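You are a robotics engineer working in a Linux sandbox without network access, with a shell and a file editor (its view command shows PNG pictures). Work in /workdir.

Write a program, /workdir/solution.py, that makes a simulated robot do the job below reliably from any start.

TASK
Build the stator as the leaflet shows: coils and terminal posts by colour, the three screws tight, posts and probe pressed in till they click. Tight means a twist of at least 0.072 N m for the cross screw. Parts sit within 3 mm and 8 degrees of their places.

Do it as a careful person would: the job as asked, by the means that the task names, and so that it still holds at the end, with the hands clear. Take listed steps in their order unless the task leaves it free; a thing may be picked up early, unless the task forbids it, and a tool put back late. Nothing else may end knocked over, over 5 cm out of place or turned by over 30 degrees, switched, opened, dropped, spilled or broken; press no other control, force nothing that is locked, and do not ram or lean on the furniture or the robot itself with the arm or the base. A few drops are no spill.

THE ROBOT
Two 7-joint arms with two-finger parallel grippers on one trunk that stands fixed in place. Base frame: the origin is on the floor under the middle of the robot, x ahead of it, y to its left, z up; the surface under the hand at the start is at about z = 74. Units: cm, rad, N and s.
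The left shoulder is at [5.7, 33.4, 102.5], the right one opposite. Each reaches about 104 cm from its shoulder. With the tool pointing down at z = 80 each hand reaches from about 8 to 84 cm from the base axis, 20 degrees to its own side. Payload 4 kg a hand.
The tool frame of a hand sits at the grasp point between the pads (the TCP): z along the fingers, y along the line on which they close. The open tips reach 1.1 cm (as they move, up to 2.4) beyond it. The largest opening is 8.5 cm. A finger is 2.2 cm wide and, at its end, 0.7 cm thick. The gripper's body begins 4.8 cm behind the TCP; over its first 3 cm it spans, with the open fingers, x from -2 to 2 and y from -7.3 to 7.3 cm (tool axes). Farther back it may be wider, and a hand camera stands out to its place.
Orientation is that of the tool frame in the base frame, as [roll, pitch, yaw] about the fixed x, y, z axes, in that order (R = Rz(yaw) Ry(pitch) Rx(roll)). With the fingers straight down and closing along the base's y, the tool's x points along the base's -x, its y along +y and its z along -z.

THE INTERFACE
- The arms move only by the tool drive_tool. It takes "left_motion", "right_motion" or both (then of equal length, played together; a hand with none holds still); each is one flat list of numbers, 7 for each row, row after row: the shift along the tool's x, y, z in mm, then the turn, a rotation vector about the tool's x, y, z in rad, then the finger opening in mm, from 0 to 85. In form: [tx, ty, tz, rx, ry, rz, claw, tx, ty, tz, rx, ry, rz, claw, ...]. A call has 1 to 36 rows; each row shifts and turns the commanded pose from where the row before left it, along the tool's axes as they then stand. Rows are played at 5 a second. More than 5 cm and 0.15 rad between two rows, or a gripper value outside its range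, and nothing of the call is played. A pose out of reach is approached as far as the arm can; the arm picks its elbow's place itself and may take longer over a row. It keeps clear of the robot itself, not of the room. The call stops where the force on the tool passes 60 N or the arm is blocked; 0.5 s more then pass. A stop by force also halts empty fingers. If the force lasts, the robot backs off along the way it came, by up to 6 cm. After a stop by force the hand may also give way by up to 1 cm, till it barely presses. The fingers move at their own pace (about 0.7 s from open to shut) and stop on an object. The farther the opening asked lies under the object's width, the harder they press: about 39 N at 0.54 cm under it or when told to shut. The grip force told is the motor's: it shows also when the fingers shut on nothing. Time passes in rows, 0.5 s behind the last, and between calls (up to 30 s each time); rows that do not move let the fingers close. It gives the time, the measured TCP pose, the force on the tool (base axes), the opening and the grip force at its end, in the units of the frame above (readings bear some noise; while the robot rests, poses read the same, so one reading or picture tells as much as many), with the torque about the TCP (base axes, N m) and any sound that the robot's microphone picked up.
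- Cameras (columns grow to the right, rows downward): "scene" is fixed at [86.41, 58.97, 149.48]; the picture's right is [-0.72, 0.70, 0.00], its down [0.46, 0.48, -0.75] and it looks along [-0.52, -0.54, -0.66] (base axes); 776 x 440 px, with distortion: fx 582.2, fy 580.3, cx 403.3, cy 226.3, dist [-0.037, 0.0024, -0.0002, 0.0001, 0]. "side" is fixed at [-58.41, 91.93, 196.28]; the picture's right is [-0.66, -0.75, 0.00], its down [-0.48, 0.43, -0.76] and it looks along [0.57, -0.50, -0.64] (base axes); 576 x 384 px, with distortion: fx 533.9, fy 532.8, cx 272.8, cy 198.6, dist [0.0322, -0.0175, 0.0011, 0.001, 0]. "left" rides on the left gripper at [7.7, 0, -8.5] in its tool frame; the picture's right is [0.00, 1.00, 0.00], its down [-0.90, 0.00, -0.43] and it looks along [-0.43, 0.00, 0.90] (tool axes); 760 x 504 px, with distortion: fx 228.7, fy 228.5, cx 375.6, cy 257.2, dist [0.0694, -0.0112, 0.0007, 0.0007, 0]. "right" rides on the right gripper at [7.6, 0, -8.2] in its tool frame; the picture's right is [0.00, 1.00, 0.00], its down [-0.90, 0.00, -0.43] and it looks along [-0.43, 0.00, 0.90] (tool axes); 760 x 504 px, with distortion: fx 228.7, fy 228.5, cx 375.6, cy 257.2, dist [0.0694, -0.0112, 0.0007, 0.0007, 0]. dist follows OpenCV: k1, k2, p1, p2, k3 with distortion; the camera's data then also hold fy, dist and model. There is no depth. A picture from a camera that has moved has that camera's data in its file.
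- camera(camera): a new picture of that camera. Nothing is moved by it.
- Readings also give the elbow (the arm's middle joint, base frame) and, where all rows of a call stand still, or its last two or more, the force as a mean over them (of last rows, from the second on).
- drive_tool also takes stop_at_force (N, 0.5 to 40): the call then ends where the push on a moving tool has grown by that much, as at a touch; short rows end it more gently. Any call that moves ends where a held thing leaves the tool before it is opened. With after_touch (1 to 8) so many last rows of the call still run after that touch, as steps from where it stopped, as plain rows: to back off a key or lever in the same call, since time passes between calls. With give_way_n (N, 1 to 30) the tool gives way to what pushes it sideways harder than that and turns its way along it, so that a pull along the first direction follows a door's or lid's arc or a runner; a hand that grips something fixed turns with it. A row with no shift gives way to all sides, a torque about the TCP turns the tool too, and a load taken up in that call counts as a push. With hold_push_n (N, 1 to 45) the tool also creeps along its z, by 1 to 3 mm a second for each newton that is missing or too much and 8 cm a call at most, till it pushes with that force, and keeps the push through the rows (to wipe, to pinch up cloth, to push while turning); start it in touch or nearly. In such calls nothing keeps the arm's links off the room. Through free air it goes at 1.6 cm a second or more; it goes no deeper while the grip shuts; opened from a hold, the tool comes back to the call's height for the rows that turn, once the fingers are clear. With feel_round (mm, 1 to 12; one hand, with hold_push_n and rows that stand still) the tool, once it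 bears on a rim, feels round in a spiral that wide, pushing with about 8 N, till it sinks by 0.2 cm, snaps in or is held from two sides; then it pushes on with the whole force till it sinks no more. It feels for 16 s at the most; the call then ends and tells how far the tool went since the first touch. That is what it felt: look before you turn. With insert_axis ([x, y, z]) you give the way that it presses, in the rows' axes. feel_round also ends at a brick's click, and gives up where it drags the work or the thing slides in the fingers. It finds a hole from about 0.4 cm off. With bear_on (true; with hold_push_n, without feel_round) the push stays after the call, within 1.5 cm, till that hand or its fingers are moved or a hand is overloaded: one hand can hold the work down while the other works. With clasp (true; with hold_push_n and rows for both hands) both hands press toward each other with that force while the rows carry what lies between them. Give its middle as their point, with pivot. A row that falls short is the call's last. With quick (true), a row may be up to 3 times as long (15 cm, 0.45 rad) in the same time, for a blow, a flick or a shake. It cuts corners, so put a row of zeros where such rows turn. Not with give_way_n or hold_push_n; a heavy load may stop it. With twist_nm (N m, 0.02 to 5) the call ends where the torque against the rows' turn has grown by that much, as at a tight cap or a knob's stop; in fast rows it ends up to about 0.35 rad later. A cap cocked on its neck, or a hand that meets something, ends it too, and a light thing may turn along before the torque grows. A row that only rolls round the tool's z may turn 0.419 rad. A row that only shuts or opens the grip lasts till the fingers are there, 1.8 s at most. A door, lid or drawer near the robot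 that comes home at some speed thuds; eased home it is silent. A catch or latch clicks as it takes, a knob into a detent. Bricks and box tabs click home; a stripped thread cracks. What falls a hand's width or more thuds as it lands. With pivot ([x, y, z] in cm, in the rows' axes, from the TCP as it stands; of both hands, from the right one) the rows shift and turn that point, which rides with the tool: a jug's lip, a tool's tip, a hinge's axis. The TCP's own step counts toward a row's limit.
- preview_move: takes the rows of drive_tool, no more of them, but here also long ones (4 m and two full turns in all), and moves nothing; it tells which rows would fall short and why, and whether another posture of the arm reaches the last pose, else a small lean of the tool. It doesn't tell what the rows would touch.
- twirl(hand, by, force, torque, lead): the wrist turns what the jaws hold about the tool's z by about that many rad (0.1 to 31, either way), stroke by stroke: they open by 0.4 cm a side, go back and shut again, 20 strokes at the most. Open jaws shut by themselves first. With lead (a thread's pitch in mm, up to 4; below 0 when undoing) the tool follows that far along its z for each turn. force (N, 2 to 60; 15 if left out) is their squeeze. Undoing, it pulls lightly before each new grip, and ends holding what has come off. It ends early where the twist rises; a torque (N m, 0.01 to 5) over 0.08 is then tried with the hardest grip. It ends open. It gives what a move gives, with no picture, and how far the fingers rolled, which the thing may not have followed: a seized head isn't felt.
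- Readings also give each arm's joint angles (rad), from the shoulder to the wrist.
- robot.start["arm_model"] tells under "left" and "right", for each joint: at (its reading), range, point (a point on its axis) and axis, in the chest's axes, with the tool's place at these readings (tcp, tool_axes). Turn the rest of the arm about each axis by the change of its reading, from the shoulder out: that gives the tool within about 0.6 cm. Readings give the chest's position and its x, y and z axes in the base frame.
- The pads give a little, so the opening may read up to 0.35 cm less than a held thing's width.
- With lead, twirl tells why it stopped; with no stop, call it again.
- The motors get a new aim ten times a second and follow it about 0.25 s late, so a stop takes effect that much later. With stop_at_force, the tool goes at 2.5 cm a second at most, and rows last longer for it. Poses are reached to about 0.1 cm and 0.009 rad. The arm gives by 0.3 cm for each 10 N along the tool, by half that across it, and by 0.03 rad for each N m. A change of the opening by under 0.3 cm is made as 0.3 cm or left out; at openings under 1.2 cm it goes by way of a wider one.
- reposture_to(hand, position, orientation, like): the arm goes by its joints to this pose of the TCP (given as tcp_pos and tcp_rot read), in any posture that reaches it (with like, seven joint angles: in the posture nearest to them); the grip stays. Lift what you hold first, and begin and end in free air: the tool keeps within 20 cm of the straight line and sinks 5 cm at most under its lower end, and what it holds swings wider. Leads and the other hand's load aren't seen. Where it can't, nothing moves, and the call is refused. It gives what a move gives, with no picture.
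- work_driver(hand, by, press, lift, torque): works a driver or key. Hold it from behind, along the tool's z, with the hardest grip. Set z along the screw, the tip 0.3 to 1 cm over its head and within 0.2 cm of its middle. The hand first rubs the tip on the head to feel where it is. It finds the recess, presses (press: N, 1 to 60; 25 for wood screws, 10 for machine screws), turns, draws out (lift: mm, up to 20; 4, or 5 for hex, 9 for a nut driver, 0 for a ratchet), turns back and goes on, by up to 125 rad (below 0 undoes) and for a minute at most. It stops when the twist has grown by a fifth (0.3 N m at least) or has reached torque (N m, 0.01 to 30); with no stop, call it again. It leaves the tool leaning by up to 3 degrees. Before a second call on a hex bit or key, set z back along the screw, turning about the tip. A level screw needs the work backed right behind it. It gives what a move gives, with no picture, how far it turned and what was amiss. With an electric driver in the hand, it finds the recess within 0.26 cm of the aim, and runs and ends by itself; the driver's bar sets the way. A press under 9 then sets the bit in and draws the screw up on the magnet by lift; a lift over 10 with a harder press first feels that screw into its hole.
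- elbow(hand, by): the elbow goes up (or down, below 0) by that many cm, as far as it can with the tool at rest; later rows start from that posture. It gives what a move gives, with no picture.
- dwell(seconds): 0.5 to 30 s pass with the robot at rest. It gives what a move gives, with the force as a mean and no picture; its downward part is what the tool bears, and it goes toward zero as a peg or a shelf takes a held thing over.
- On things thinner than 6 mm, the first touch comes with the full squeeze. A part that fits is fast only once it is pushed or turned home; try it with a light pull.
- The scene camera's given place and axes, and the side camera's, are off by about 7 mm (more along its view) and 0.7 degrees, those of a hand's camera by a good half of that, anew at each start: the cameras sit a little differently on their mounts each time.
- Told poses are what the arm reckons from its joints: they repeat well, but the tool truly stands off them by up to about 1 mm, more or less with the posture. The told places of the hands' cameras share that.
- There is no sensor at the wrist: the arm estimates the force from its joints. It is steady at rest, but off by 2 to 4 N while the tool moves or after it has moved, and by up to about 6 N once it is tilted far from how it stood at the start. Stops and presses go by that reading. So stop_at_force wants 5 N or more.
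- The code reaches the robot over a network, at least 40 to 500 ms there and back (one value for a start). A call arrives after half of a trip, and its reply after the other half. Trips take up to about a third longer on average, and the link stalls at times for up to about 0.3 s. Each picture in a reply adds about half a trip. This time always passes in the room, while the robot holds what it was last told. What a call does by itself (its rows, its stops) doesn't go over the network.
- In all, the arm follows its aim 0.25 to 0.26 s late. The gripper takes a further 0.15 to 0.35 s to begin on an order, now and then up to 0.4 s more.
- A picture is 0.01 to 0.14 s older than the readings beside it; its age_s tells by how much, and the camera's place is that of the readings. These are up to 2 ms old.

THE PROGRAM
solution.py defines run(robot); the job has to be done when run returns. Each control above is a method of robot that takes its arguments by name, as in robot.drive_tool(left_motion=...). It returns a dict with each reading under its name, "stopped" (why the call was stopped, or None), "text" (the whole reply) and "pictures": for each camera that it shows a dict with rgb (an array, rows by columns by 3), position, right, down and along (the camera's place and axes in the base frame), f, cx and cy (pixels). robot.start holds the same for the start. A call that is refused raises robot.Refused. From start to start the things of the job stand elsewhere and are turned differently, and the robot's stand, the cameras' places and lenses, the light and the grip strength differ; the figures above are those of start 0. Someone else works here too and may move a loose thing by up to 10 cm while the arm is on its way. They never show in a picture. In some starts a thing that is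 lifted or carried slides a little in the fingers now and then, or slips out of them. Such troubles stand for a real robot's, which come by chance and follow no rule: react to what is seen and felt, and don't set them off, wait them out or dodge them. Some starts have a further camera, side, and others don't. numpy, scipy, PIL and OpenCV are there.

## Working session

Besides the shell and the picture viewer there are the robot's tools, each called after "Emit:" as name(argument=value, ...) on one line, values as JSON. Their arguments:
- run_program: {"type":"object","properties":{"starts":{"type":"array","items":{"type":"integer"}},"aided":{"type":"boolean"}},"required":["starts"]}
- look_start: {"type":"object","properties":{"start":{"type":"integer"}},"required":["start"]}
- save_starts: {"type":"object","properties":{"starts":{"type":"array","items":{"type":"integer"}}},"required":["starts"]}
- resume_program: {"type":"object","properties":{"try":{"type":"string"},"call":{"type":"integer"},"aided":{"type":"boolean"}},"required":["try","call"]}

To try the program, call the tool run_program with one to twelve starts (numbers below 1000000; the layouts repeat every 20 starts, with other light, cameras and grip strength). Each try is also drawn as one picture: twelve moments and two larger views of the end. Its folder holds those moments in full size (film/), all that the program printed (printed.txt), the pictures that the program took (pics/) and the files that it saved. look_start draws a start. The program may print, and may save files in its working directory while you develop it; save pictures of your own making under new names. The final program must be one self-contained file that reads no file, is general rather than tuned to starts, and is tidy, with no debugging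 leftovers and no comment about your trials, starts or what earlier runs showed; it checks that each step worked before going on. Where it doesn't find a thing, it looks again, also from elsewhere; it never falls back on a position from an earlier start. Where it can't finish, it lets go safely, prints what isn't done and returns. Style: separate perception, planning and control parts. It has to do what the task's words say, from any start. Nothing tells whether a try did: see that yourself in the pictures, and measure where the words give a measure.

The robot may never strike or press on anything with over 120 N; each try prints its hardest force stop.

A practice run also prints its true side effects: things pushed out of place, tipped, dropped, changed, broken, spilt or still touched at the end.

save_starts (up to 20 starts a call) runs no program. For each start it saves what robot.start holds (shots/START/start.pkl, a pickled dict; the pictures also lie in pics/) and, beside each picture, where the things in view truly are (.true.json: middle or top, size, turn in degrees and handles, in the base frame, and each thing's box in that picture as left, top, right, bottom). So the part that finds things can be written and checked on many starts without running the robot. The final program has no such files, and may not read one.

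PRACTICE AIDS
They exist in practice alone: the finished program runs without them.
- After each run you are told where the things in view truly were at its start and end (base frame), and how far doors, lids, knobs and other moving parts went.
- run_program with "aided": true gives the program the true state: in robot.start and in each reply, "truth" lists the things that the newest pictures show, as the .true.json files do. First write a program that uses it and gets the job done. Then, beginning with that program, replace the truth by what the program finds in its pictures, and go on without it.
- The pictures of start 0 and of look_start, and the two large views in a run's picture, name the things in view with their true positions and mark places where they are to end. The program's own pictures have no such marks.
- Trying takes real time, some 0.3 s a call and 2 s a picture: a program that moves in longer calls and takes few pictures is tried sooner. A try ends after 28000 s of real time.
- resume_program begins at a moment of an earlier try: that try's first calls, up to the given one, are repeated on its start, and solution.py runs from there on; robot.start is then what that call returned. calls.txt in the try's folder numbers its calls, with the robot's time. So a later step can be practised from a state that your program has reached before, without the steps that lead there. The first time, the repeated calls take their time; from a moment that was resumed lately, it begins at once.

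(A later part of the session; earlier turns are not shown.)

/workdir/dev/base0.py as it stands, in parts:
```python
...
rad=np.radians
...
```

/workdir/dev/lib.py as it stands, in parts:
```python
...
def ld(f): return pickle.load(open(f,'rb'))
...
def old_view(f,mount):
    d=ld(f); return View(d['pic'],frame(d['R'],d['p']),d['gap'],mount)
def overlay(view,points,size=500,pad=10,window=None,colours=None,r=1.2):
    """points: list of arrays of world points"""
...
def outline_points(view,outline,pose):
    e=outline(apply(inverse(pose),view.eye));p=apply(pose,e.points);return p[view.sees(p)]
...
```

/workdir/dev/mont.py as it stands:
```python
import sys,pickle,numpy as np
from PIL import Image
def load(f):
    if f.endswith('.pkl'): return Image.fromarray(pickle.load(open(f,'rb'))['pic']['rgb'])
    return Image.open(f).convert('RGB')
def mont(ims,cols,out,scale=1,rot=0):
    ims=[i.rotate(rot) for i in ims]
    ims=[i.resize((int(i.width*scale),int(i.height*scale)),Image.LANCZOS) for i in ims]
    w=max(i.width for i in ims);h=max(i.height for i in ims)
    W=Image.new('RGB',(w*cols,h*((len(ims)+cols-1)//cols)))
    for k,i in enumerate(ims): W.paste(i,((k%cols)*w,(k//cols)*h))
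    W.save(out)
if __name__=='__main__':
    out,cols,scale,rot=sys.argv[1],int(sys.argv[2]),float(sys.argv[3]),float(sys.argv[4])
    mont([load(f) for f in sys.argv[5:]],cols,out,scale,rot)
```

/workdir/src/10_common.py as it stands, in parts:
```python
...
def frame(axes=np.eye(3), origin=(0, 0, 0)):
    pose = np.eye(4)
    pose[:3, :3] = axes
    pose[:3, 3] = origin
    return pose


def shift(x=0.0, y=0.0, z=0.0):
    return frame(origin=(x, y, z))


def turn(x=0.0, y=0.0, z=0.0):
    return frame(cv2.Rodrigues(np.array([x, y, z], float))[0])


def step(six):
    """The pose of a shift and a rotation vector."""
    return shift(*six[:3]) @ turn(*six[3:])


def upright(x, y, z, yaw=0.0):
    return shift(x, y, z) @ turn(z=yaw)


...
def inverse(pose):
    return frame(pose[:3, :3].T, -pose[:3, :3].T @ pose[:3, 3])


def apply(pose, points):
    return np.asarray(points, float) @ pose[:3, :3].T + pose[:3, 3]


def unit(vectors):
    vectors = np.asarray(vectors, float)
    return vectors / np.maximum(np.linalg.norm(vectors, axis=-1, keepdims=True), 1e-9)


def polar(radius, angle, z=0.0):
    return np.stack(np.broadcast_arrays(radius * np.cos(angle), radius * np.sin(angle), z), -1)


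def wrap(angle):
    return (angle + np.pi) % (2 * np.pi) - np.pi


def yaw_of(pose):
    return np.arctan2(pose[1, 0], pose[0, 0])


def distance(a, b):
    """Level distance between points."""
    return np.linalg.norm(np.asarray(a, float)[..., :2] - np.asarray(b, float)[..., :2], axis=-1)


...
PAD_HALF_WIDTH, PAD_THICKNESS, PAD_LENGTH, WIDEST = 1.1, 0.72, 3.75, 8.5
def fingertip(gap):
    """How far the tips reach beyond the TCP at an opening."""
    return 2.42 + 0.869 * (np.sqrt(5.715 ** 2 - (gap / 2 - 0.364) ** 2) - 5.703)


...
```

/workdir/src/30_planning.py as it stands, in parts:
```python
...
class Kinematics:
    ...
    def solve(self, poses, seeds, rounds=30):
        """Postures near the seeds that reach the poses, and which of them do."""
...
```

```bash
cd /workdir; cat > src/20_views.py <<'E'


# ======================================================================================
# Perception: pictures, coarse search by colour, fine fit to edges
# ======================================================================================

BENCH_COLOUR = np.float32([112, 160, 128])
CONTRASTS = {"red": (1, -0.7, -0.3), "yellow": (0.6, 0.4, -1), "brass": (0.6, 0.4, -1),
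             "blue": (-0.7, -0.3, 1), "green": (-0.7, 1, -0.3), "copper": (1, -0.2, -0.6),
             "pale": (0.35, 0.35, 0.35), "dark": (-0.35, -0.35, -0.35), "grey": (0.6, -1.3, 0.6),
             "steel": (0, 0, 0)}


def ramp(values, zero, one):
    return np.clip((values - zero) / (one - zero), 0, 1)


def hand_boxes(gap):
    """Boxes (low corner, high corner) that hide things from a camera, in the tool frame."""
    tip, half = fingertip(gap), gap / 2
    finger = [((-1.1, half + 0.03, tip - PAD_LENGTH), (1.1, half + 0.67, tip - 0.35)),
              ((-0.7, half + 0.03, tip - 1), (0.7, half + 0.67, tip - 0.03)),
              ((-1.5, half + 0.1, tip - 6), (1.5, half + 2.3, tip - 3.3)),
              ((-2.0, half + 0.1, -9), (2.0, 7.4, tip - 4.9))]
    mirrored = [((a[0], -b[1], a[2]), (b[0], -a[1], b[2])) for a, b in finger]
    return np.array(finger + mirrored + [((-3.8, -4.3, -16), (2.6, 4.3, -4.7))])


class Mount:
    """Where a hand's camera sits on the tool as told, by how much that is off, and its colour cast."""

    def __init__(self):
        self.readings, self.error, self.gain = [], np.zeros(6), None

    def tool_for(self, camera, tool):
        """The tool's pose by way of the camera's, which is told more finely."""
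        self.readings.append(inverse(tool) @ camera)
        mean = np.mean(self.readings, 0)
        return camera @ inverse(frame(Rotation.from_matrix(mean[:3, :3]).as_matrix(), mean[:3, 3]))

    def balanced(self, rgb):
        """The picture with its colours scaled so that the bench's green is always the same."""
        image = rgb.astype(np.float32)
        pixels = image[::6, ::6].reshape(-1, 3)
        if self.gain is None:
            green = pixels[pixels[:, 1] > 1.1 * pixels[:, [0, 2]].max(1) + 3]
            self.gain = BENCH_COLOUR / np.median(green if len(green) else pixels, 0)
        ratios = np.log(pixels * self.gain + 1) - np.log(BENCH_COLOUR)
        bench = pixels[(np.ptp(ratios, axis=1) < 0.16) & (np.abs(ratios[:, 1]) < 0.6)]
        if len(bench) > 0.08 * len(pixels):
            self.gain = BENCH_COLOUR / np.median(bench, 0)
        return cv2.GaussianBlur(image * self.gain, (0, 0), 0.5)


class View:
    """A picture from a hand's camera, with the means to relate it to the room."""

    def __init__(self, picture, tool, gap, mount):
        axes = np.c_[picture["right"], picture["down"], picture["along"]]
        self.told = frame(Rotation.from_matrix(axes).as_matrix(), picture["position"])
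        self.tool, self.gap, self.mount = mount.tool_for(self.told, tool), gap, mount
        self.hands = [(self.tool, gap)]
        self.image = mount.balanced(picture["rgb"])
        self.size = np.array(self.image.shape[1::-1])
        self.focal = np.array([picture["f"], picture.get("fy", picture["f"])])
        self.centre = np.array([picture["cx"], picture["cy"]])
        self.distortion = np.array(picture.get("dist", np.zeros(5)), float)
        self.maps = {}

    @property
    def camera(self):
        return self.told @ step(self.mount.error)

    @property
    def eye(self):
        return self.camera[:3, 3]

    def pixels(self, local):
        """Where points given in the camera's frame show; far off if they don't."""
        depth = np.maximum(local[..., 2], 1e-3)
        x, y = local[..., 0] / depth, local[..., 1] / depth
        k1, k2, p1, p2, k3 = self.distortion
        squared = np.minimum(x * x + y * y, 4.0)
        scale = 1 + squared * (k1 + squared * (k2 + squared * k3))
        bent = np.stack([x * scale + 2 * p1 * x * y + p2 * (squared + 2 * x * x),
                         y * scale + 2 * p2 * x * y + p1 * (squared + 2 * y * y)], -1)
        return bent * self.focal + self.centre

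    def project(self, points):
        return self.pixels(apply(inverse(self.camera), points))

    def rays(self, pixels):
        pixels = np.asarray(pixels, float)
        local = np.ones(pixels.shape[:-1] + (3,))
        local[..., :2] = (pixels - self.centre) / self.focal
        for _ in range(6):
            local[..., :2] += 0.85 * (pixels - self.pixels(local)) / self.focal
        return local @ self.camera[:3, :3].T

    def on_plane(self, pixels, height):
        rays = self.rays(pixels)
        return self.eye + rays * ((height - self.eye[2]) / np.minimum(rays[..., 2], -1e-3))[..., None]

    def sees(self, points, slack=0.0):
        """Which points lie in the picture with no hand in front of them."""
        pixels = self.project(points)
        seen = ((pixels > 3) & (pixels < self.size - 4)).all(-1)
        for tool, gap in self.hands:
            eye = apply(inverse(tool), self.eye)
            ways = apply(inverse(tool), points) - eye
            ways[np.abs(ways) < 1e-9] = 1e-9
            for low, high in hand_boxes(gap):
                a, b = (low - slack - eye) / ways, (high + slack - eye) / ways
                enter, leave = np.minimum(a, b).max(-1), np.maximum(a, b).min(-1)
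                seen &= ~((enter < leave) & (enter < 1) & (leave > 0))
        return seen

    @property
    def clear(self):
        """Which pixels look past the hands."""
        if "clear" not in self.maps:
            grid = np.stack(np.meshgrid(*(np.arange(1.5, n, 4) for n in self.size)), -1)
            seen = self.sees(self.eye + 60 * self.rays(grid), 0.08).astype(np.uint8)
            self.maps["clear"] = cv2.resize(seen, tuple(self.size), interpolation=cv2.INTER_NEAREST) > 0
        return self.maps["clear"]

    def material(self, name):
        """How much each pixel looks like a material, from 0 to 1; "not ..." is the opposite."""
        if name.startswith("not "):
            return 1 - self.material(name[4:])
        if name not in self.maps:
            self.maps.update(material_maps(self.image))
        return self.maps[name]

    def sample(self, image, pixels, method=cv2.INTER_LINEAR):
        flat = np.clip(pixels, -10, 5000).astype(np.float32).reshape(-1, 2)
        padded = np.resize(flat, (-(-len(flat) // 256), 256, 2))
        values = cv2.remap(image, padded, None, method, borderMode=cv2.BORDER_REPLICATE)
        return values.reshape((-1,) + image.shape[2:])[:len(flat)].reshape(pixels.shape[:-1] + image.shape[2:])


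def material_maps(image):
    hue, saturation, value = cv2.split(cv2.cvtColor(image, cv2.COLOR_RGB2HSV))

    def hued(middle, half):
        return ramp(np.abs((hue - middle + 180) % 360 - 180), half + 8, half) * ramp(value, 35, 65)

    vivid = ramp(saturation, 0.3, 0.48)
    bench = (ramp(np.abs(hue - 138), 50, 32) * ramp(saturation, 0.08, 0.17)
             * ramp(saturation, 0.56, 0.46) * ramp(value, 50, 80))
    return {"red": hued(356, 10) * vivid, "yellow": hued(50, 9) * vivid, "blue": hued(214, 14) * vivid,
            "green": hued(130, 16) * ramp(saturation, 0.45, 0.56), "copper": hued(22, 11) * vivid,
            "brass": hued(44, 14) * ramp(saturation, 0.15, 0.35), "bench": bench,
            "pale": ramp(value, 150, 200) * ramp(saturation, 0.32, 0.2) * (1 - bench),
            "dark": ramp(value, 135, 100) * (1 - bench), "grey": ramp(saturation, 0.25, 0.14),
            "steel": ramp(saturation, 0.24, 0.13)}


@dataclass
class Pattern:
    """Groups of points on a part with the material that shows there; a search starts at the anchors."""
    anchor: str
    anchors: np.ndarray
    marks: list
    yaws: int = 36


def agreement(view, pattern, places, floor):
    """How well a pattern fits at each place (x, y, yaw) on a floor, from 0 to 1."""
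    cos, sin = np.cos(places[:, 2:]), np.sin(places[:, 2:])
    clear = view.clear.astype(np.float32)
    logs = []
    for material, points in pattern.marks:
        x, y, z = np.transpose(points)
        pixels = view.project(np.stack(np.broadcast_arrays(
            places[:, :1] + cos * x - sin * y, places[:, 1:2] + sin * x + cos * y, floor + z), -1))
        seen = view.sample(clear, pixels)
        values = view.sample(view.material(material), pixels)
        logs.append(np.log(0.04 + 0.96 * (seen * values + (1 - seen) * 0.3).mean(1)))
    return np.exp(np.mean(logs, 0))


def climb(view, pattern, place, floor, stride=0.4):
    """The best place near a given one, with its agreement."""
    moves = np.array(list(itertools.product((0, -1, 1), repeat=3)), float)
    moves[:, 2] /= max(np.abs(points[:, :2]).max() for _, points in pattern.marks)
    while True:
        places = place + stride * moves
        scores = agreement(view, pattern, places, floor)
        best = np.argmax(scores)
        if scores[best] > scores[0] + 1e-3:
            place = places[best]
        elif stride > 0.06:
            stride /= 2
        else:
            return scores[0], place


def search(view, pattern, floor, allowed, most=1):
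    """The best places of a pattern in a view, as (agreement, pose), best first."""
    rows, columns = np.nonzero((view.material(pattern.anchor) > 0.5) & view.clear)
    spots = view.on_plane(np.c_[columns, rows], floor + pattern.anchors[0, 2])
    spots = spots[allowed(spots)]
    if not len(spots):
        return []
    for cell in (0.35, 0.5, 0.7, 1.0, 1.4, 2.0, 2.8):
        _, groups, counts = np.unique(np.floor(spots[:, :2] / cell), axis=0, return_inverse=True,
                                      return_counts=True)
        if len(counts) * len(pattern.anchors) <= 350:
            break
    spots = np.c_[[np.bincount(groups.ravel(), spots[:, k]) / counts for k in (0, 1)]].T
    yaws = np.arange(pattern.yaws) * 2 * np.pi / pattern.yaws
    places = np.concatenate([np.c_[spots - apply(turn(z=yaw), anchor)[:2], np.full(len(spots), yaw)]
                             for yaw in yaws for anchor in pattern.anchors])
    scores = agreement(view, pattern, places, floor)
    size = max(np.abs(points[:, :2]).max() for _, points in pattern.marks)
    climbed = []
    for _ in range(4 + 3 * most):
        best = np.argmax(scores)
        if scores[best] < 0.15:
            break
        climbed.append(climb(view, pattern, places[best], floor))
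        scores[(distance(places, places[best]) < size / 3)
               & (np.abs(wrap(places[:, 2] - places[best, 2])) < 0.6)] = 0
    found = []
    for score, (x, y, yaw) in sorted(climbed, key=lambda pair: -pair[0]):
        if all(distance((x, y), pose[:3, 3]) > 0.7 * size for _, pose in found):
            found.append((score, upright(x, y, floor, yaw)))
    return found[:most]


@dataclass
class Edges:
    """Points on edges. Seen along its tangent, each has its material on the left."""
    points: np.ndarray
    tangents: np.ndarray
    contrasts: np.ndarray

    def __getitem__(self, chosen):
        return Edges(self.points[chosen], self.tangents[chosen], self.contrasts[chosen])


def joined(edges):
    return Edges(*(np.concatenate([getattr(part, name) for part in edges])
                   for name in ("points", "tangents", "contrasts")))


def arc(material, centre, radius, count, first=0.0, last=2 * np.pi):
    angles = first + (np.arange(count) + 0.5) / count * (last - first)
    return Edges(centre + polar(radius, angles), polar(np.sign(last - first), angles + np.pi / 2),
                 np.tile(CONTRASTS[material], (count, 1)))


def line(material, first, last, count):
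    first, last = np.asarray(first, float), np.asarray(last, float)
    return Edges(first + (np.arange(count)[:, None] + 0.5) / count * (last - first),
                 np.tile(unit(last - first), (count, 1)), np.tile(CONTRASTS[material], (count, 1)))


def find_edges(view, pixels, normals, contrasts, reach):
    """How far along each normal the likeliest edge lies, in pixels, and how sure that is."""
    offsets = np.arange(-reach - 1, reach + 1.01, 0.5)
    profiles = view.sample(view.image, pixels[:, None] + offsets[:, None] * normals[:, None], cv2.INTER_CUBIC)
    drops = profiles[:, :-2] - profiles[:, 2:]
    response = np.where(contrasts.any(1)[:, None], (drops * contrasts[:, None]).sum(2),
                        0.6 * np.linalg.norm(drops, axis=2))
    middle, offsets = response[:, 1:-1], offsets[2:-2]
    peaks = np.maximum(middle, 0) * (middle >= response[:, :-2]) * (middle >= response[:, 2:])
    best = np.argmax(peaks * np.exp(-0.5 * (offsets / reach) ** 2), 1)
    rows = np.arange(len(best))
    before, at, after = (response[rows, best + k] for k in range(3))
    fraction = np.clip(0.5 * (before - after) / np.minimum(before - 2 * at + after, -1e-6), -1, 1)
    return offsets[best] + 0.5 * fraction, ramp(peaks[rows, best], 3, 16)


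def refine(sightings, spreads, reaches):
    """Finds the numbers that lay outlines onto the edges in pictures.

    A sighting is (view, outline, placing, hidden): placing maps the numbers to the outline's pose in the
    camera's frame, and hidden says whether hands can hide it. Spreads tell how far from zero the numbers
    may be. Gives the numbers, the share of edge points that then fit, and how sure each number is.
    """
    spreads = np.asarray(spreads, float)
    free = np.flatnonzero(spreads)
    numbers, share, sureness = np.zeros(len(spreads)), 0.0, spreads.copy()
    for reach in reaches:
        slopes, offsets, weights = [], [], []
        for view, outline, placing, hidden in sightings:
            pose = placing(numbers)
            edges = outline(inverse(pose)[:3, 3])
            if hidden:
                edges = edges[view.sees(apply(view.camera @ pose, edges.points), 0.04)]
            if not len(edges.points):
                continue
            pixels = view.pixels(apply(pose, edges.points))
            tangents = unit(view.pixels(apply(pose, edges.points + 0.01 * edges.tangents)) - pixels)
            normals = tangents[:, ::-1] * [-1, 1]
            nudged = [view.pixels(apply(placing(numbers + 1e-4 * np.eye(len(numbers))[k]), edges.points))
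                      for k in free]
            slopes.append(((np.array(nudged) - pixels) * normals).sum(2).T / 1e-4)
            offset, weight = find_edges(view, pixels, normals, edges.contrasts, reach)
            offsets.append(offset)
            weights.append(weight)
        if sum(map(len, offsets)) < 6:
            return numbers, 0.0, spreads
        slopes, offsets, weights = map(np.concatenate, (slopes, offsets, weights))
        prior, change = np.diag((0.7 / spreads[free]) ** 2), np.zeros(len(free))
        for scale in np.geomspace(reach, 0.15 + 0.15 * reach, 8):
            robust = weights / (1 + ((offsets - slopes @ change) / scale) ** 2)
            system = slopes.T @ (slopes * robust[:, None]) + prior
            change = np.linalg.solve(system, slopes.T @ (robust * offsets) - prior @ numbers[free])
        numbers[free] += change
        share = np.mean(weights * (np.abs(offsets - slopes @ change) < 0.9))
        sureness[free] = 0.7 * np.sqrt(np.diag(np.linalg.inv(system)))
    return numbers, share, sureness


@dataclass
class Fit:
    pose: np.ndarray
    share: float
    sureness: np.ndarray


def fit(views, outline, pose, spreads, reaches=(5, 3, 2, 1.5), pivot=None):
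    """Moves a pose, along and about the pivot's axes, till its outline fits the views."""
    pivot = shift(*pose[:3, 3]) if pivot is None else pivot
    rest = inverse(pivot) @ pose
    sightings = [(view, outline, lambda six, lead=inverse(view.camera) @ pivot: lead @ step(six) @ rest, True)
                 for view in views]
    six, share, sureness = refine(sightings, spreads, reaches)
    return Fit(pivot @ step(six) @ rest, share, sureness)
E
```

```text
(no output)
```

```bash
cd /workdir; cat > src/22_shapes.py <<'E'


# An outline gives the edges of a thing, in its own frame, as they show from an eye in that frame.

def faces_eye(edges, eye):
    """For the edges of a top face: whether the wall below them can be seen."""
    return (np.cross(edges.tangents, UP) * (eye - edges.points)).sum(1) > 0


def silhouette(edges, eye, depth):
    """A top face's edges, moved to the wall's foot where the wall shows."""
    return Edges(edges.points - depth * faces_eye(edges, eye)[:, None] * UP, edges.tangents, edges.contrasts)


def lit_top(edges, eye):
    """A coloured top face's edges; against its own wall it stands out only by being brighter."""
    return Edges(edges.points, edges.tangents,
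                 np.where(faces_eye(edges, eye)[:, None], CONTRASTS["pale"], edges.contrasts))


def sector(material, inner, outer, height, first, last, count):
    return joined([arc(material, height * UP, outer, count, first, last),
                   arc(material, height * UP, inner, count, last, first),
                   line(material, polar(inner, first, height), polar(outer, first, height), 3),
                   line(material, polar(outer, last, height), polar(inner, last, height), 3)])


def pillars_outline(eye):
    edges = [arc("pale", PROBE_HOLE, 0.8, 16), arc("dark", PROBE_HOLE, 0.3, 8)]
    for centre in polar(EAR_CIRCLE, EARS, PILLAR_TOP):
        edges += [arc("pale", centre, 0.7, 20), arc("dark", centre, 0.26, 10)]
    for quarter in range(4):
        ends = apply(turn(z=quarter * np.pi / 2), [[PLATE_HALF, -5, PLATE_TOP], [PLATE_HALF, 5, PLATE_TOP]])
        edges.append(silhouette(line("grey", *ends, 8), eye, PLATE_TOP))
    return joined(edges)


def housing_outline(eye):
    edges = [pillars_outline(eye), arc("pale", 2.56 * UP, 1.8, 24)]
    for colour, angles in POCKETS.items():
        for angle in angles:
            edges += [sector(colour, 4.67, 5.31, RIM_TOP, angle - rad(11.9), angle + rad(11.9), 3),
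                      arc("pale", RIM_TOP * UP, 5.31, 6, angle + rad(14), angle + rad(46)),
                      arc("pale", RIM_TOP * UP, 4.67, 6, angle + rad(46), angle + rad(14))]
    return joined(edges)


def ring_outline(eye):
    top = RING_TOP * UP
    walls = [arc("dark", top, RING_INNER, 30, 2 * np.pi, 0)]
    edges = []
    for angle in EARS:
        walls += [arc("dark", top, RING_OUTER, 5, angle + rad(a), angle + rad(a + 22)) for a in (16, 76)]
        walls.append(arc("dark", polar(EAR_CIRCLE, angle, RING_TOP), 0.8, 10, angle - 1.4, angle + 1.4))
    for colour, angle in SOCKETS.items():
        centre = polar(SOCKET_CIRCLE, angle, SOCKET_TOP)
        edges += [lit_top(arc(colour, centre, 0.755, 18), eye), arc("dark", centre, 0.267, 10)]
    for centre in polar(PIN_CIRCLE, np.arange(6) * np.pi / 3, RING_TOP + 0.02):
        edges.append(arc("copper", centre, 0.52, 12))
    return joined(edges + [silhouette(joined(walls), eye, RING_TOP)])


def coil_outline(colour):
    edges = joined([sector(colour, 3.89, COIL_OUTER, COIL_TOP, -rad(26.6), rad(26.6), 14),
                    sector(colour, COIL_INNER, 2.35, 4.95, -rad(24.5), rad(24.5), 8)])
    return lambda eye: lit_top(edges, eye)


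def peg_outline(peg):
    def outline(eye):
        sight = unit(peg.middle - eye)
        side = unit(np.cross(sight, UP))
        lengthwise = np.cross(side, sight)
        parts = []
        for index, (first, last, radius, material) in enumerate(peg.sections):
            count = int(2 + 6 * (last - first))
            across = np.arctan2(side[1], side[0])
            sense = np.sign(np.cross(UP, side) @ lengthwise) * np.pi
            edges = joined([line(material, radius * side + first * UP, radius * side + last * UP, count),
                            line(material, last * UP - radius * side, first * UP - radius * side, count),
                            arc(material, last * UP, radius, int(3 + 10 * radius), across, across + sense),
                            arc(material, first * UP, radius, int(3 + 10 * radius), across + sense,
                                across + 2 * sense)])
            keep = np.ones(len(edges.points), bool)
            for other, (low, high, wide, stuff) in enumerate(peg.sections):
                if other != index and ((other - index) * sight[2] < 0 or stuff == material):
                    half = np.sqrt(np.maximum(wide ** 2 - (edges.points @ side) ** 2, 0))
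                    place, bulge = edges.points @ lengthwise, half * abs(sight[2]) + 0.03
                    keep &= ~((half > 0.05) & (place > low * lengthwise[2] - bulge)
                              & (place < high * lengthwise[2] + bulge))
            parts.append(edges[keep])
        return joined(parts)
    return outline


def pads_outline(gap):
    tip, half = fingertip(gap), gap / 2 + 0.03
    corners = [((1.1, half + 0.12, tip - 0.373), (1.1, half + 0.55, tip - 0.373), 4),
               ((1.1, half + 0.637, tip - 0.6), (1.1, half + 0.637, tip - 1.15), 5),
               ((-0.6, half, tip), (0.6, half, tip), 6),
               ((-1.11, half, tip - 3.5), (-1.11, half, tip - 0.8), 14)]
    mirror = np.array([1, -1, 1])
    edges = joined([line("dark", last, first, count) for first, last, count in corners]
                   + [line("dark", mirror * first, mirror * last, count) for first, last, count in corners])
    return lambda eye: edges


def grid(xs, ys, z):
    return np.array([(x, y, z) for x in xs for y in ys], float)


def circle(radius, count, z):
    return polar(radius, np.arange(count) * 2 * np.pi / count, z)


def around(centres, radius, count=4):
    return (np.reshape(centres, (-1, 1, 3)) + circle(radius, count, 0)).reshape(-1, 3)


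def housing_pattern(empty):
    tops = np.r_[polar(EAR_CIRCLE, EARS, PILLAR_TOP), [PROBE_HOLE]]
    marks = [("pale", around(top, 0.48)) for top in tops]
    marks += [("grey", polar(8.4, rad([45, 135, 315]), PLATE_TOP)), ("not pale", around(tops, 1.1))]
    if not empty:
        return Pattern("pale", tops[:3], marks + [("not pale", tops), ("not bench", circle(6.6, 12, 1.2))], 90)
    for colour, angles in POCKETS.items():
        marks += [(colour, polar(5.0, angle + rad([-6, 0, 6]), RIM_TOP)) for angle in angles]
    return Pattern("blue", polar(5.0, POCKETS["blue"], RIM_TOP), marks, 72)


def ring_pattern():
    marks = [(colour, around(polar(SOCKET_CIRCLE, angle, SOCKET_TOP), 0.5)) for colour, angle in SOCKETS.items()]
    marks += [("dark", polar(PIN_CIRCLE, rad([30, 150, 270]), RING_TOP)),
              ("dark", polar(5.6, EARS, RING_TOP)),
              ("copper", around(circle(PIN_CIRCLE, 6, RING_TOP), 0.38))]
    return Pattern("blue", polar(SOCKET_CIRCLE, SOCKETS["blue"], SOCKET_TOP)[None], marks, 72)


def coil_pattern(colour):
    fan = rad(np.linspace(-22, 22, 5))
    beside = np.r_[polar(4.3, rad([-38, 38]), COIL_TOP), polar(2.2, rad([-50, 50]), 4.95),
                   polar(5.6, fan[::2], COIL_TOP), polar(1.0, fan[2:3], 4.95)]
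    marks = [(colour, polar(4.26, fan[:2], COIL_TOP)), (colour, polar(4.26, fan[3:], COIL_TOP)),
             (colour, polar(2.2, fan, 4.95)), ("not " + colour, beside),
             ("copper", polar(3.1, fan[1:4], 4.7)), ("not bench", polar(3.3, 0, np.array([1.0, 2.5, 4.0])))]
    return Pattern(colour, polar(4.26, 0, COIL_TOP)[None], marks)


def lying(peg):
    """A lying peg's pose in a frame on the bench below its middle, with x towards its head."""
    height = peg.radius - np.sin(peg.lean) * (peg.shoulder - peg.length / 2)
    return shift(z=height) @ turn(y=np.pi / 2 - peg.lean) @ shift(z=-peg.length / 2)


def peg_pattern(peg):
    marks, beside = [], []
    for first, last, radius, material in peg.sections:
        lengths = first + (last - first) * np.array([0.2, 0.5, 0.8])
        marks.append((material, np.array([(0, y * radius, z) for z in lengths for y in (-0.5, 0, 0.5)])))
        beside += [(0, y * (radius + 0.3), lengths[1]) for y in (-1, 1)]
    beside += [(0, 0, -0.5), (0, 0, peg.length + 0.6)]
    main = max(peg.sections, key=lambda section: (section[1] - section[0]) * section[2])[3]
    marks.append(("bench" if peg is SCREW else "not " + main, np.array(beside, float)))
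    marks = [(material, apply(lying(peg), points)) for material, points in marks]
    anchor = next(points.mean(0) for material, points in marks if material == main)
    return Pattern(main, anchor[None], marks, 24)


def rack_pattern():
    lengths = np.linspace(-1, 1, 9) * (RACK_HALF[0] - 0.6)
    rows = [("pale", grid(half, (-1.2, 1.2), RACK_TOP)) for half in (lengths[:4], lengths[5:])]
    rows += [("not pale", grid(lengths, (y,), 0.6)) for y in (-2.9, 2.9)]
    rows += [("not pale", grid((x,), (-1, 0, 1), 0.6)) for x in (-14.6, 14.6)]
    return Pattern("pale", np.array([[0, 0, RACK_TOP]]), rows)
E
cat > dev/t5.py <<'E'
from lib import *
R='/workdir/runs/006_start0/'
m=Mount();m.error=np.array([.19,.38,-1.2,-.001,-.002,-.005])
every=lambda p:np.ones(len(p),bool)
ims=[]
flat=[.5,.5,.1,.01,.01,.1]
def show(v,o,f): ims.append(overlay(v,[outline_points(v,o,f.pose)],380))
for n,pat,o in [(f'h{k}',housing_pattern(True),housing_outline) for k in (0,1,2,5)]+[('h3',housing_pattern(False),pillars_outline)]+[(f'r{k}',ring_pattern(),ring_outline) for k in (0,2,4)]+[(f'c{k}',coil_pattern('yellow'),coil_outline('yellow')) for k in (0,1,2,3)]:
    v=old_view(R+n+'.pkl',m);t=time.time()
    S=search(v,pat,74,every if n[0]!='c' else lambda p:distance(p,(42.5,20.5))<6,1);t=time.time()-t
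    f=fit([v],o,S[0][1],flat)
    print(n,'%.2f'%t,'%.2f'%S[0][0],S[0][1][:3,3],'%.1f'%np.degrees(yaw_of(S[0][1])),'|',f.pose[:3,3],'%.1f'%np.degrees(yaw_of(f.pose)),'%.2f'%f.share,f.sureness[:3]);show(v,o,f)
for n,peg,at in [(f'p{k}',POSTS['blue'],(56.1,-16.5)) for k in (0,1,2)]+[(f'k{k}',PROBE,(57.9,-25.8)) for k in (0,2)]+[(f's{k}',SCREW,(59.2,-7.5)) for k in (0,1,2)]:
    v=old_view(R+n+'.pkl',m);t=time.time();o=peg_outline(peg)
    S=search(v,peg_pattern(peg),74,lambda p:distance(p,at)<3,1);t=time.time()-t
    if not S: print(n,'none');continue
    f=fit([v],o,S[0][1]@lying(peg),[.3,.3,.02,0,0,.2],pivot=shift(*S[0][1][:3,3]))
    print(n,'%.2f'%t,'%.2f'%S[0][0],S[0][1][:3,3],'%.1f'%np.degrees(yaw_of(S[0][1])),'|',apply(f.pose,peg.middle),'%.1f'%np.degrees(np.arctan2(f.pose[1,2],f.pose[0,2])),'%.2f'%f.share);show(v,o,f)
mont(ims,5,'/workdir/tmp/a.png')
E
cd dev; python t5.py
```

```text
h0 0.23 0.38 [ 58.592 -12.669  74.   ] -106.9 | [ 58.506 -12.583  73.992] -107.6 0.10 [0.12  0.133 0.096]
h1 0.17 0.35 [ 32.126 -22.787  74.   ] -90.3 | [ 32.43  -22.936  74.012] -93.2 0.03 [0.132 0.354 0.098]
h2 0.21 0.39 [74.376  1.83  74.   ] 8.1 | [74.47   1.772 73.992] 11.7 0.10 [0.219 0.045 0.088]
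h5 0.18 0.37 [41.059  1.298 74.   ] -26.2 | [41.021  1.248 73.964] -26.2 0.78 [0.012 0.015 0.014]
h3 0.20 0.40 [40.676  8.812 74.   ] 96.8 | [40.741  8.873 74.001] 97.1 0.10 [0.342 0.204 0.098]
r0 0.13 0.56 [ 32.937 -24.95   74.   ] -95.5 | [ 32.917 -24.719  73.994] -97.0 0.91 [0.004 0.004 0.011]
r2 0.12 0.53 [ 32.677 -24.981  74.   ] -98.0 | [ 32.916 -24.722  74.02 ] -96.9 0.81 [0.006 0.007 0.014]
r4 0.12 0.69 [ 32.794 -24.616  74.   ] -100.5 | [ 32.93  -24.705  74.014] -96.9 0.93 [0.005 0.006 0.012]
c0 0.11 0.63 [45.918 21.085 74.   ] -171.5 | [45.923 21.184 73.982] -172.9 0.18 [0.051 0.083 0.082]
c1 0.12 0.99 [44.509 18.01  74.   ] 126.1 | [44.677 17.916 73.964] 128.8 0.23 [0.095 0.062 0.084]
c2 0.13 0.75 [45.591 19.291 74.   ] 170.5 | [45.695 19.135 74.028] 168.1 0.13 [0.07  0.089 0.088]
c3 0.14 0.59 [42.301 16.662 74.   ] 83.3 | [42.068 16.367 74.001] 83.3 0.20 [0.114 0.068 0.091]
p0 0.14 0.92 [ 56.074 -16.427  74.   ] 87.5 | [ 56.092 -16.42   74.698] 86.8 0.80
p1 0.15 0.91 [ 56.098 -16.385  74.   ] 86.1 | [ 56.123 -16.502  74.699] 86.4 0.74
p2 0.13 0.76 [ 56.046 -16.481  74.   ] -93.9 | [ 56.131 -16.501  74.695] -94.1 0.63
k0 0.12 0.87 [ 57.981 -25.625  74.   ] 17.6 | [ 57.825 -25.757  74.698] 16.7 0.67
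k2 0.13 0.84 [ 58.081 -25.761  74.   ] 10.7 | [ 57.845 -25.75   74.698] 16.5 0.73
s0 0.10 0.84 [59.263 -7.442 74.   ] -73.2 | [59.238 -7.471 74.336] -77.8 0.44
s1 0.11 0.92 [59.218 -7.32  74.   ] -73.2 | [59.253 -7.455 74.335] -80.5 0.51
s2 0.13 0.99 [59.204 -7.454 74.   ] -76.8 | [59.23  -7.439 74.336] -78.3 0.47
```

View /workdir/tmp/a.png

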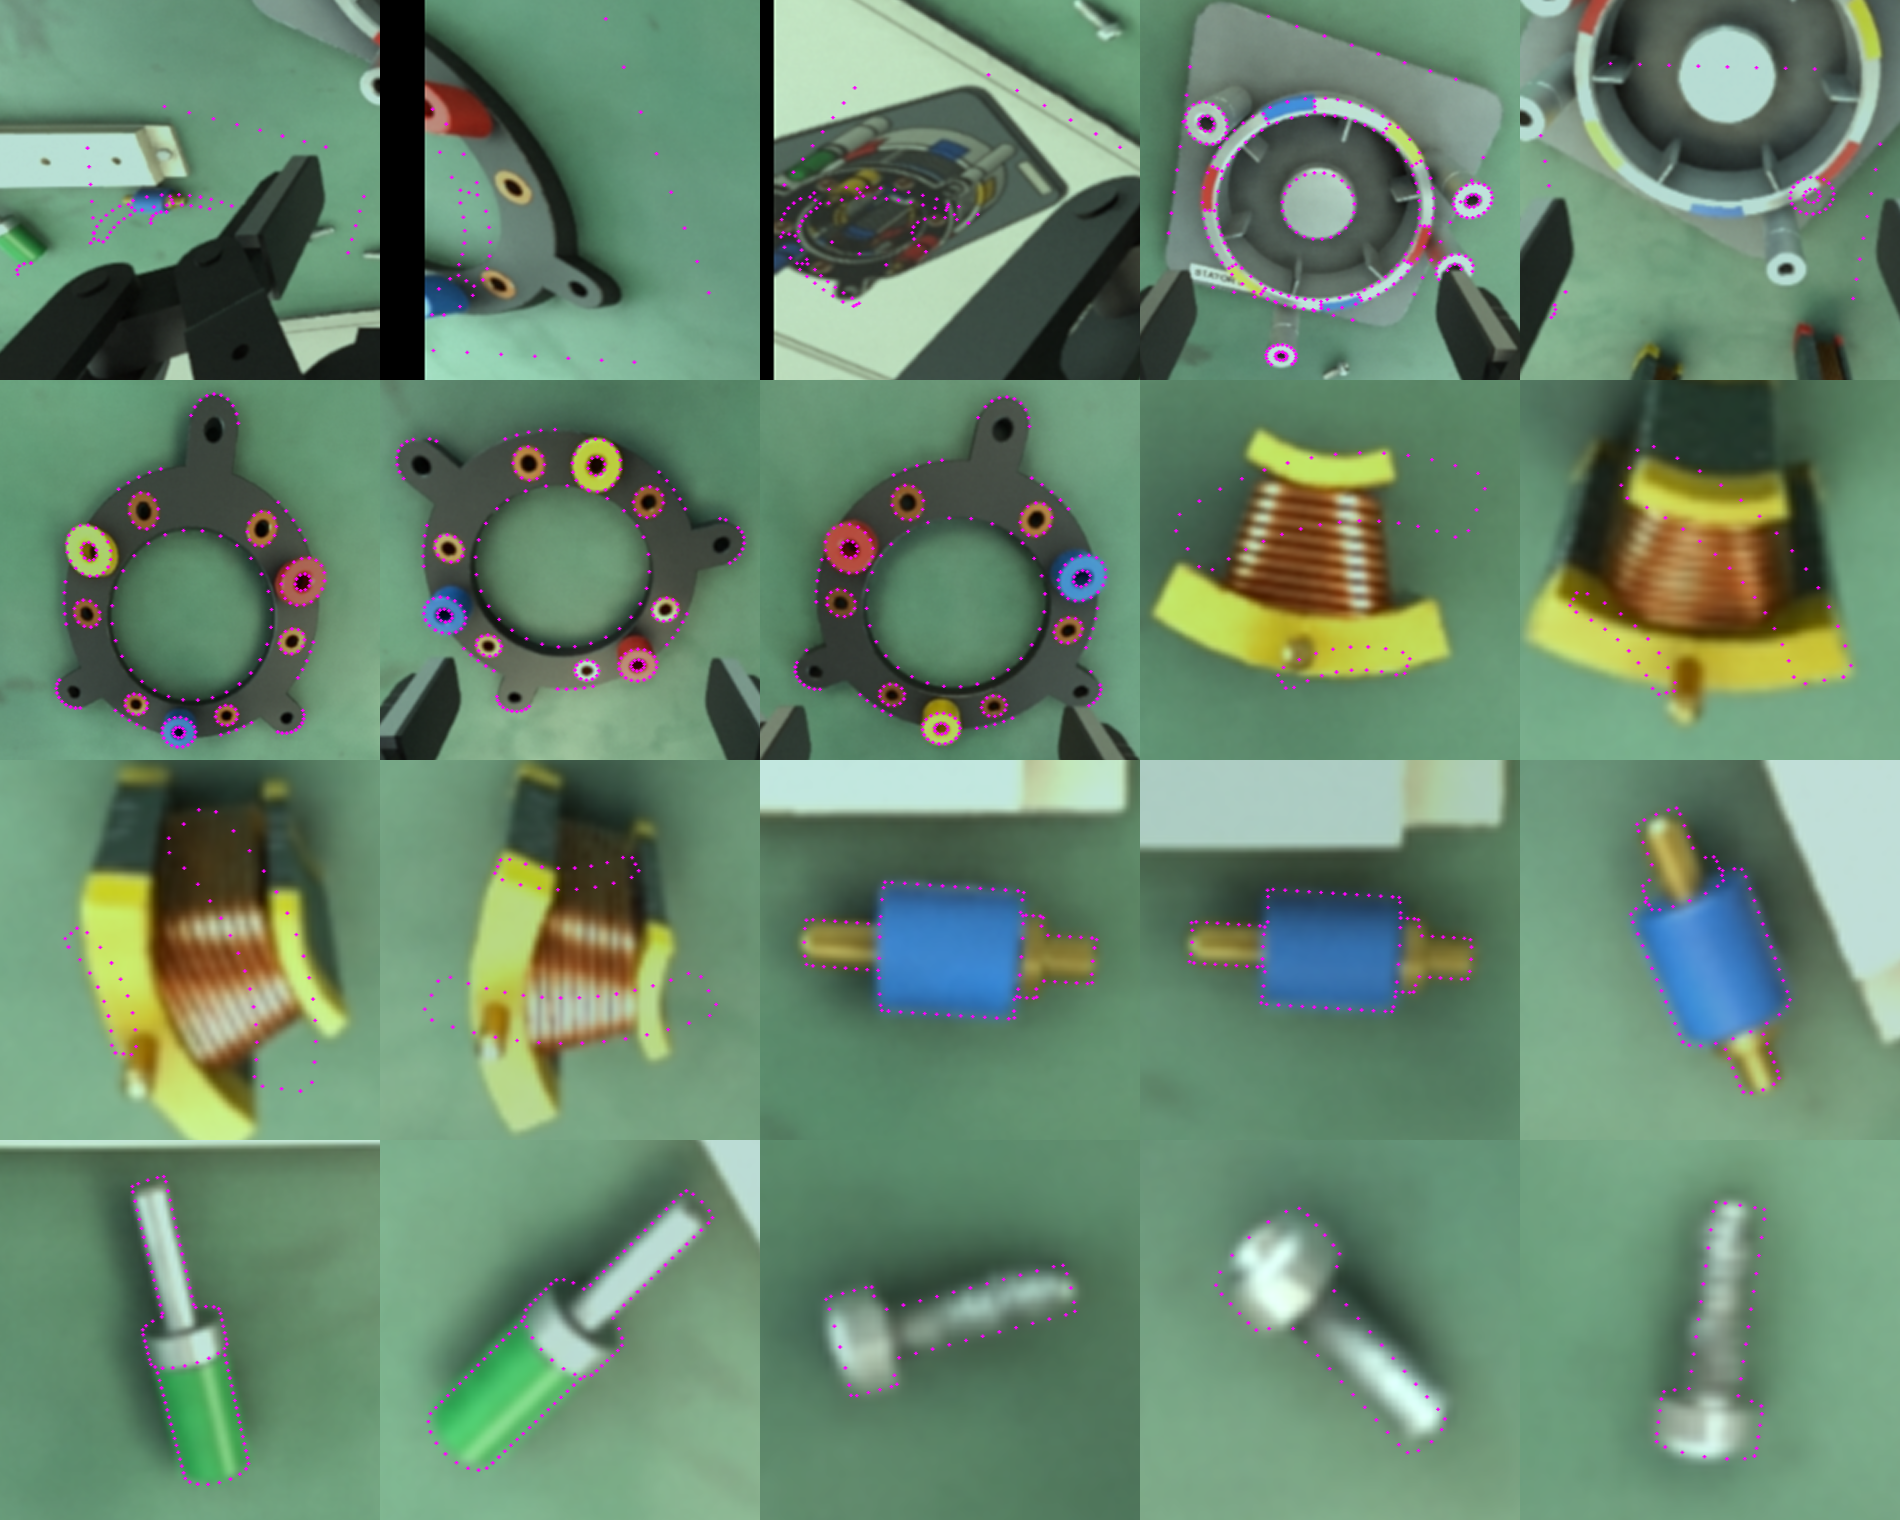

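```bash
cd /workdir/dev; cat > /tmp/c.py <<'E'
import sys;sys.path.insert(0,'/workdir/dev')
from lib import *
ims=[]
for s in range(20):
    st=ld(f'/workdir/shots/{s}/start.pkl');out=[]
    for n in ('right','left'):
        rgb=st['pictures'][n]['rgb'];px=rgb[::3,::3].reshape(-1,3).astype(float)
        g=np.median(px[px[:,1]>1.1*px[:,[0,2]].max(1)+3],0)
        body=np.median(rgb[430:500,330:430].reshape(-1,3),0)
        out.append(f'{g.astype(int)} r/g {g[0]/g[1]:.2f} b/g {g[2]/g[1]:.2f} body {body.astype(int)}')
    print(s,' | '.join(out))
    ims.append(Image.fromarray(st['pictures']['right']['rgb']).crop((130,0,700,330)))
mont(ims,4,'/workdir/tmp/a.png',.8)
E
python /tmp/c.py
```

```text
0 [155 185 154] r/g 0.84 b/g 0.83 body [31 30 27] | [153 186 155] r/g 0.82 b/g 0.83 body [35 34 32]
1 [156 184 152] r/g 0.85 b/g 0.83 body [42 38 33] | [154 187 157] r/g 0.82 b/g 0.84 body [36 35 33]
2 [153 189 164] r/g 0.81 b/g 0.87 body [40 39 37] | [132 168 146] r/g 0.79 b/g 0.87 body [155 150 141]
3 [133 180 159] r/g 0.74 b/g 0.88 body [64 94 82] | [159 194 163] r/g 0.82 b/g 0.84 body [43 40 37]
4 [133 168 149] r/g 0.79 b/g 0.89 body [205 193 181] | [124 164 144] r/g 0.76 b/g 0.88 body [35 35 35]
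5 [111 135 118] r/g 0.82 b/g 0.87 body [39 38 42] | [156 199 177] r/g 0.78 b/g 0.89 body [40 39 40]
6 [174 220 196] r/g 0.79 b/g 0.89 body [46 45 47] | [ 76 106  91] r/g 0.72 b/g 0.86 body [115 117 115]
7 [119 155 137] r/g 0.77 b/g 0.88 body [38 38 37] | [125 167 147] r/g 0.75 b/g 0.88 body [40 41 40]
8 [157 191 164] r/g 0.82 b/g 0.86 body [39 37 34] | [146 181 156] r/g 0.81 b/g 0.86 body [35 34 32]
9 [147 180 149] r/g 0.82 b/g 0.83 body [41 38 35] | [137 166 135] r/g 0.83 b/g 0.81 body [37 34 30]
10 [127 160 135] r/g 0.79 b/g 0.84 body [37 35 33] | [140 179 152] r/g 0.78 b/g 0.85 body [38 37 35]
11 [125 159 134] r/g 0.79 b/g 0.84 body [30 30 28] | [156 197 172] r/g 0.79 b/g 0.87 body [40 39 39]
12 [134 165 133] r/g 0.81 b/g 0.81 body [33 31 28] | [166 198 159] r/g 0.84 b/g 0.80 body [41 38 34]
13 [138 166 140] r/g 0.83 b/g 0.84 body [36 33 30] | [145 176 152] r/g 0.82 b/g 0.86 body [170 163 155]
14 [110 148 128] r/g 0.74 b/g 0.86 body [34 35 34] | [118 153 130] r/g 0.77 b/g 0.85 body [38 36 34]
15 [170 210 177] r/g 0.81 b/g 0.84 body [47 47 43] | [150 185 155] r/g 0.81 b/g 0.84 body [43 41 38]
16 [154 201 178] r/g 0.77 b/g 0.89 body [52 50 51] | [175 227 202] r/g 0.77 b/g 0.89 body [55 53 53]
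17 [148 184 159] r/g 0.80 b/g 0.86 body [36 35 34] | [136 172 151] r/g 0.79 b/g 0.88 body [34 34 33]
18 [133 173 147] r/g 0.77 b/g 0.85 body [38 37 35] | [149 187 157] r/g 0.80 b/g 0.84 body [43 40 36]
19 [159 193 171] r/g 0.82 b/g 0.89 body [38 36 37] | [-9223372036854775808 -9223372036854775808 -9223372036854775808] r/g nan b/g nan body [48 31 25]
numpy/_core/fromnumeric.py:3860: RuntimeWarning: Mean of empty slice.
  return _methods._mean(a, axis=axis, dtype=dtype,
numpy/_core/_methods.py:136: RuntimeWarning: invalid value encountered in divide
  ret = um.true_divide(
/tmp/c.py:10: RuntimeWarning: invalid value encountered in cast
  out.append(f'{g.astype(int)} r/g {g[0]/g[1]:.2f} b/g {g[2]/g[1]:.2f} body {body.astype(int)}')
```

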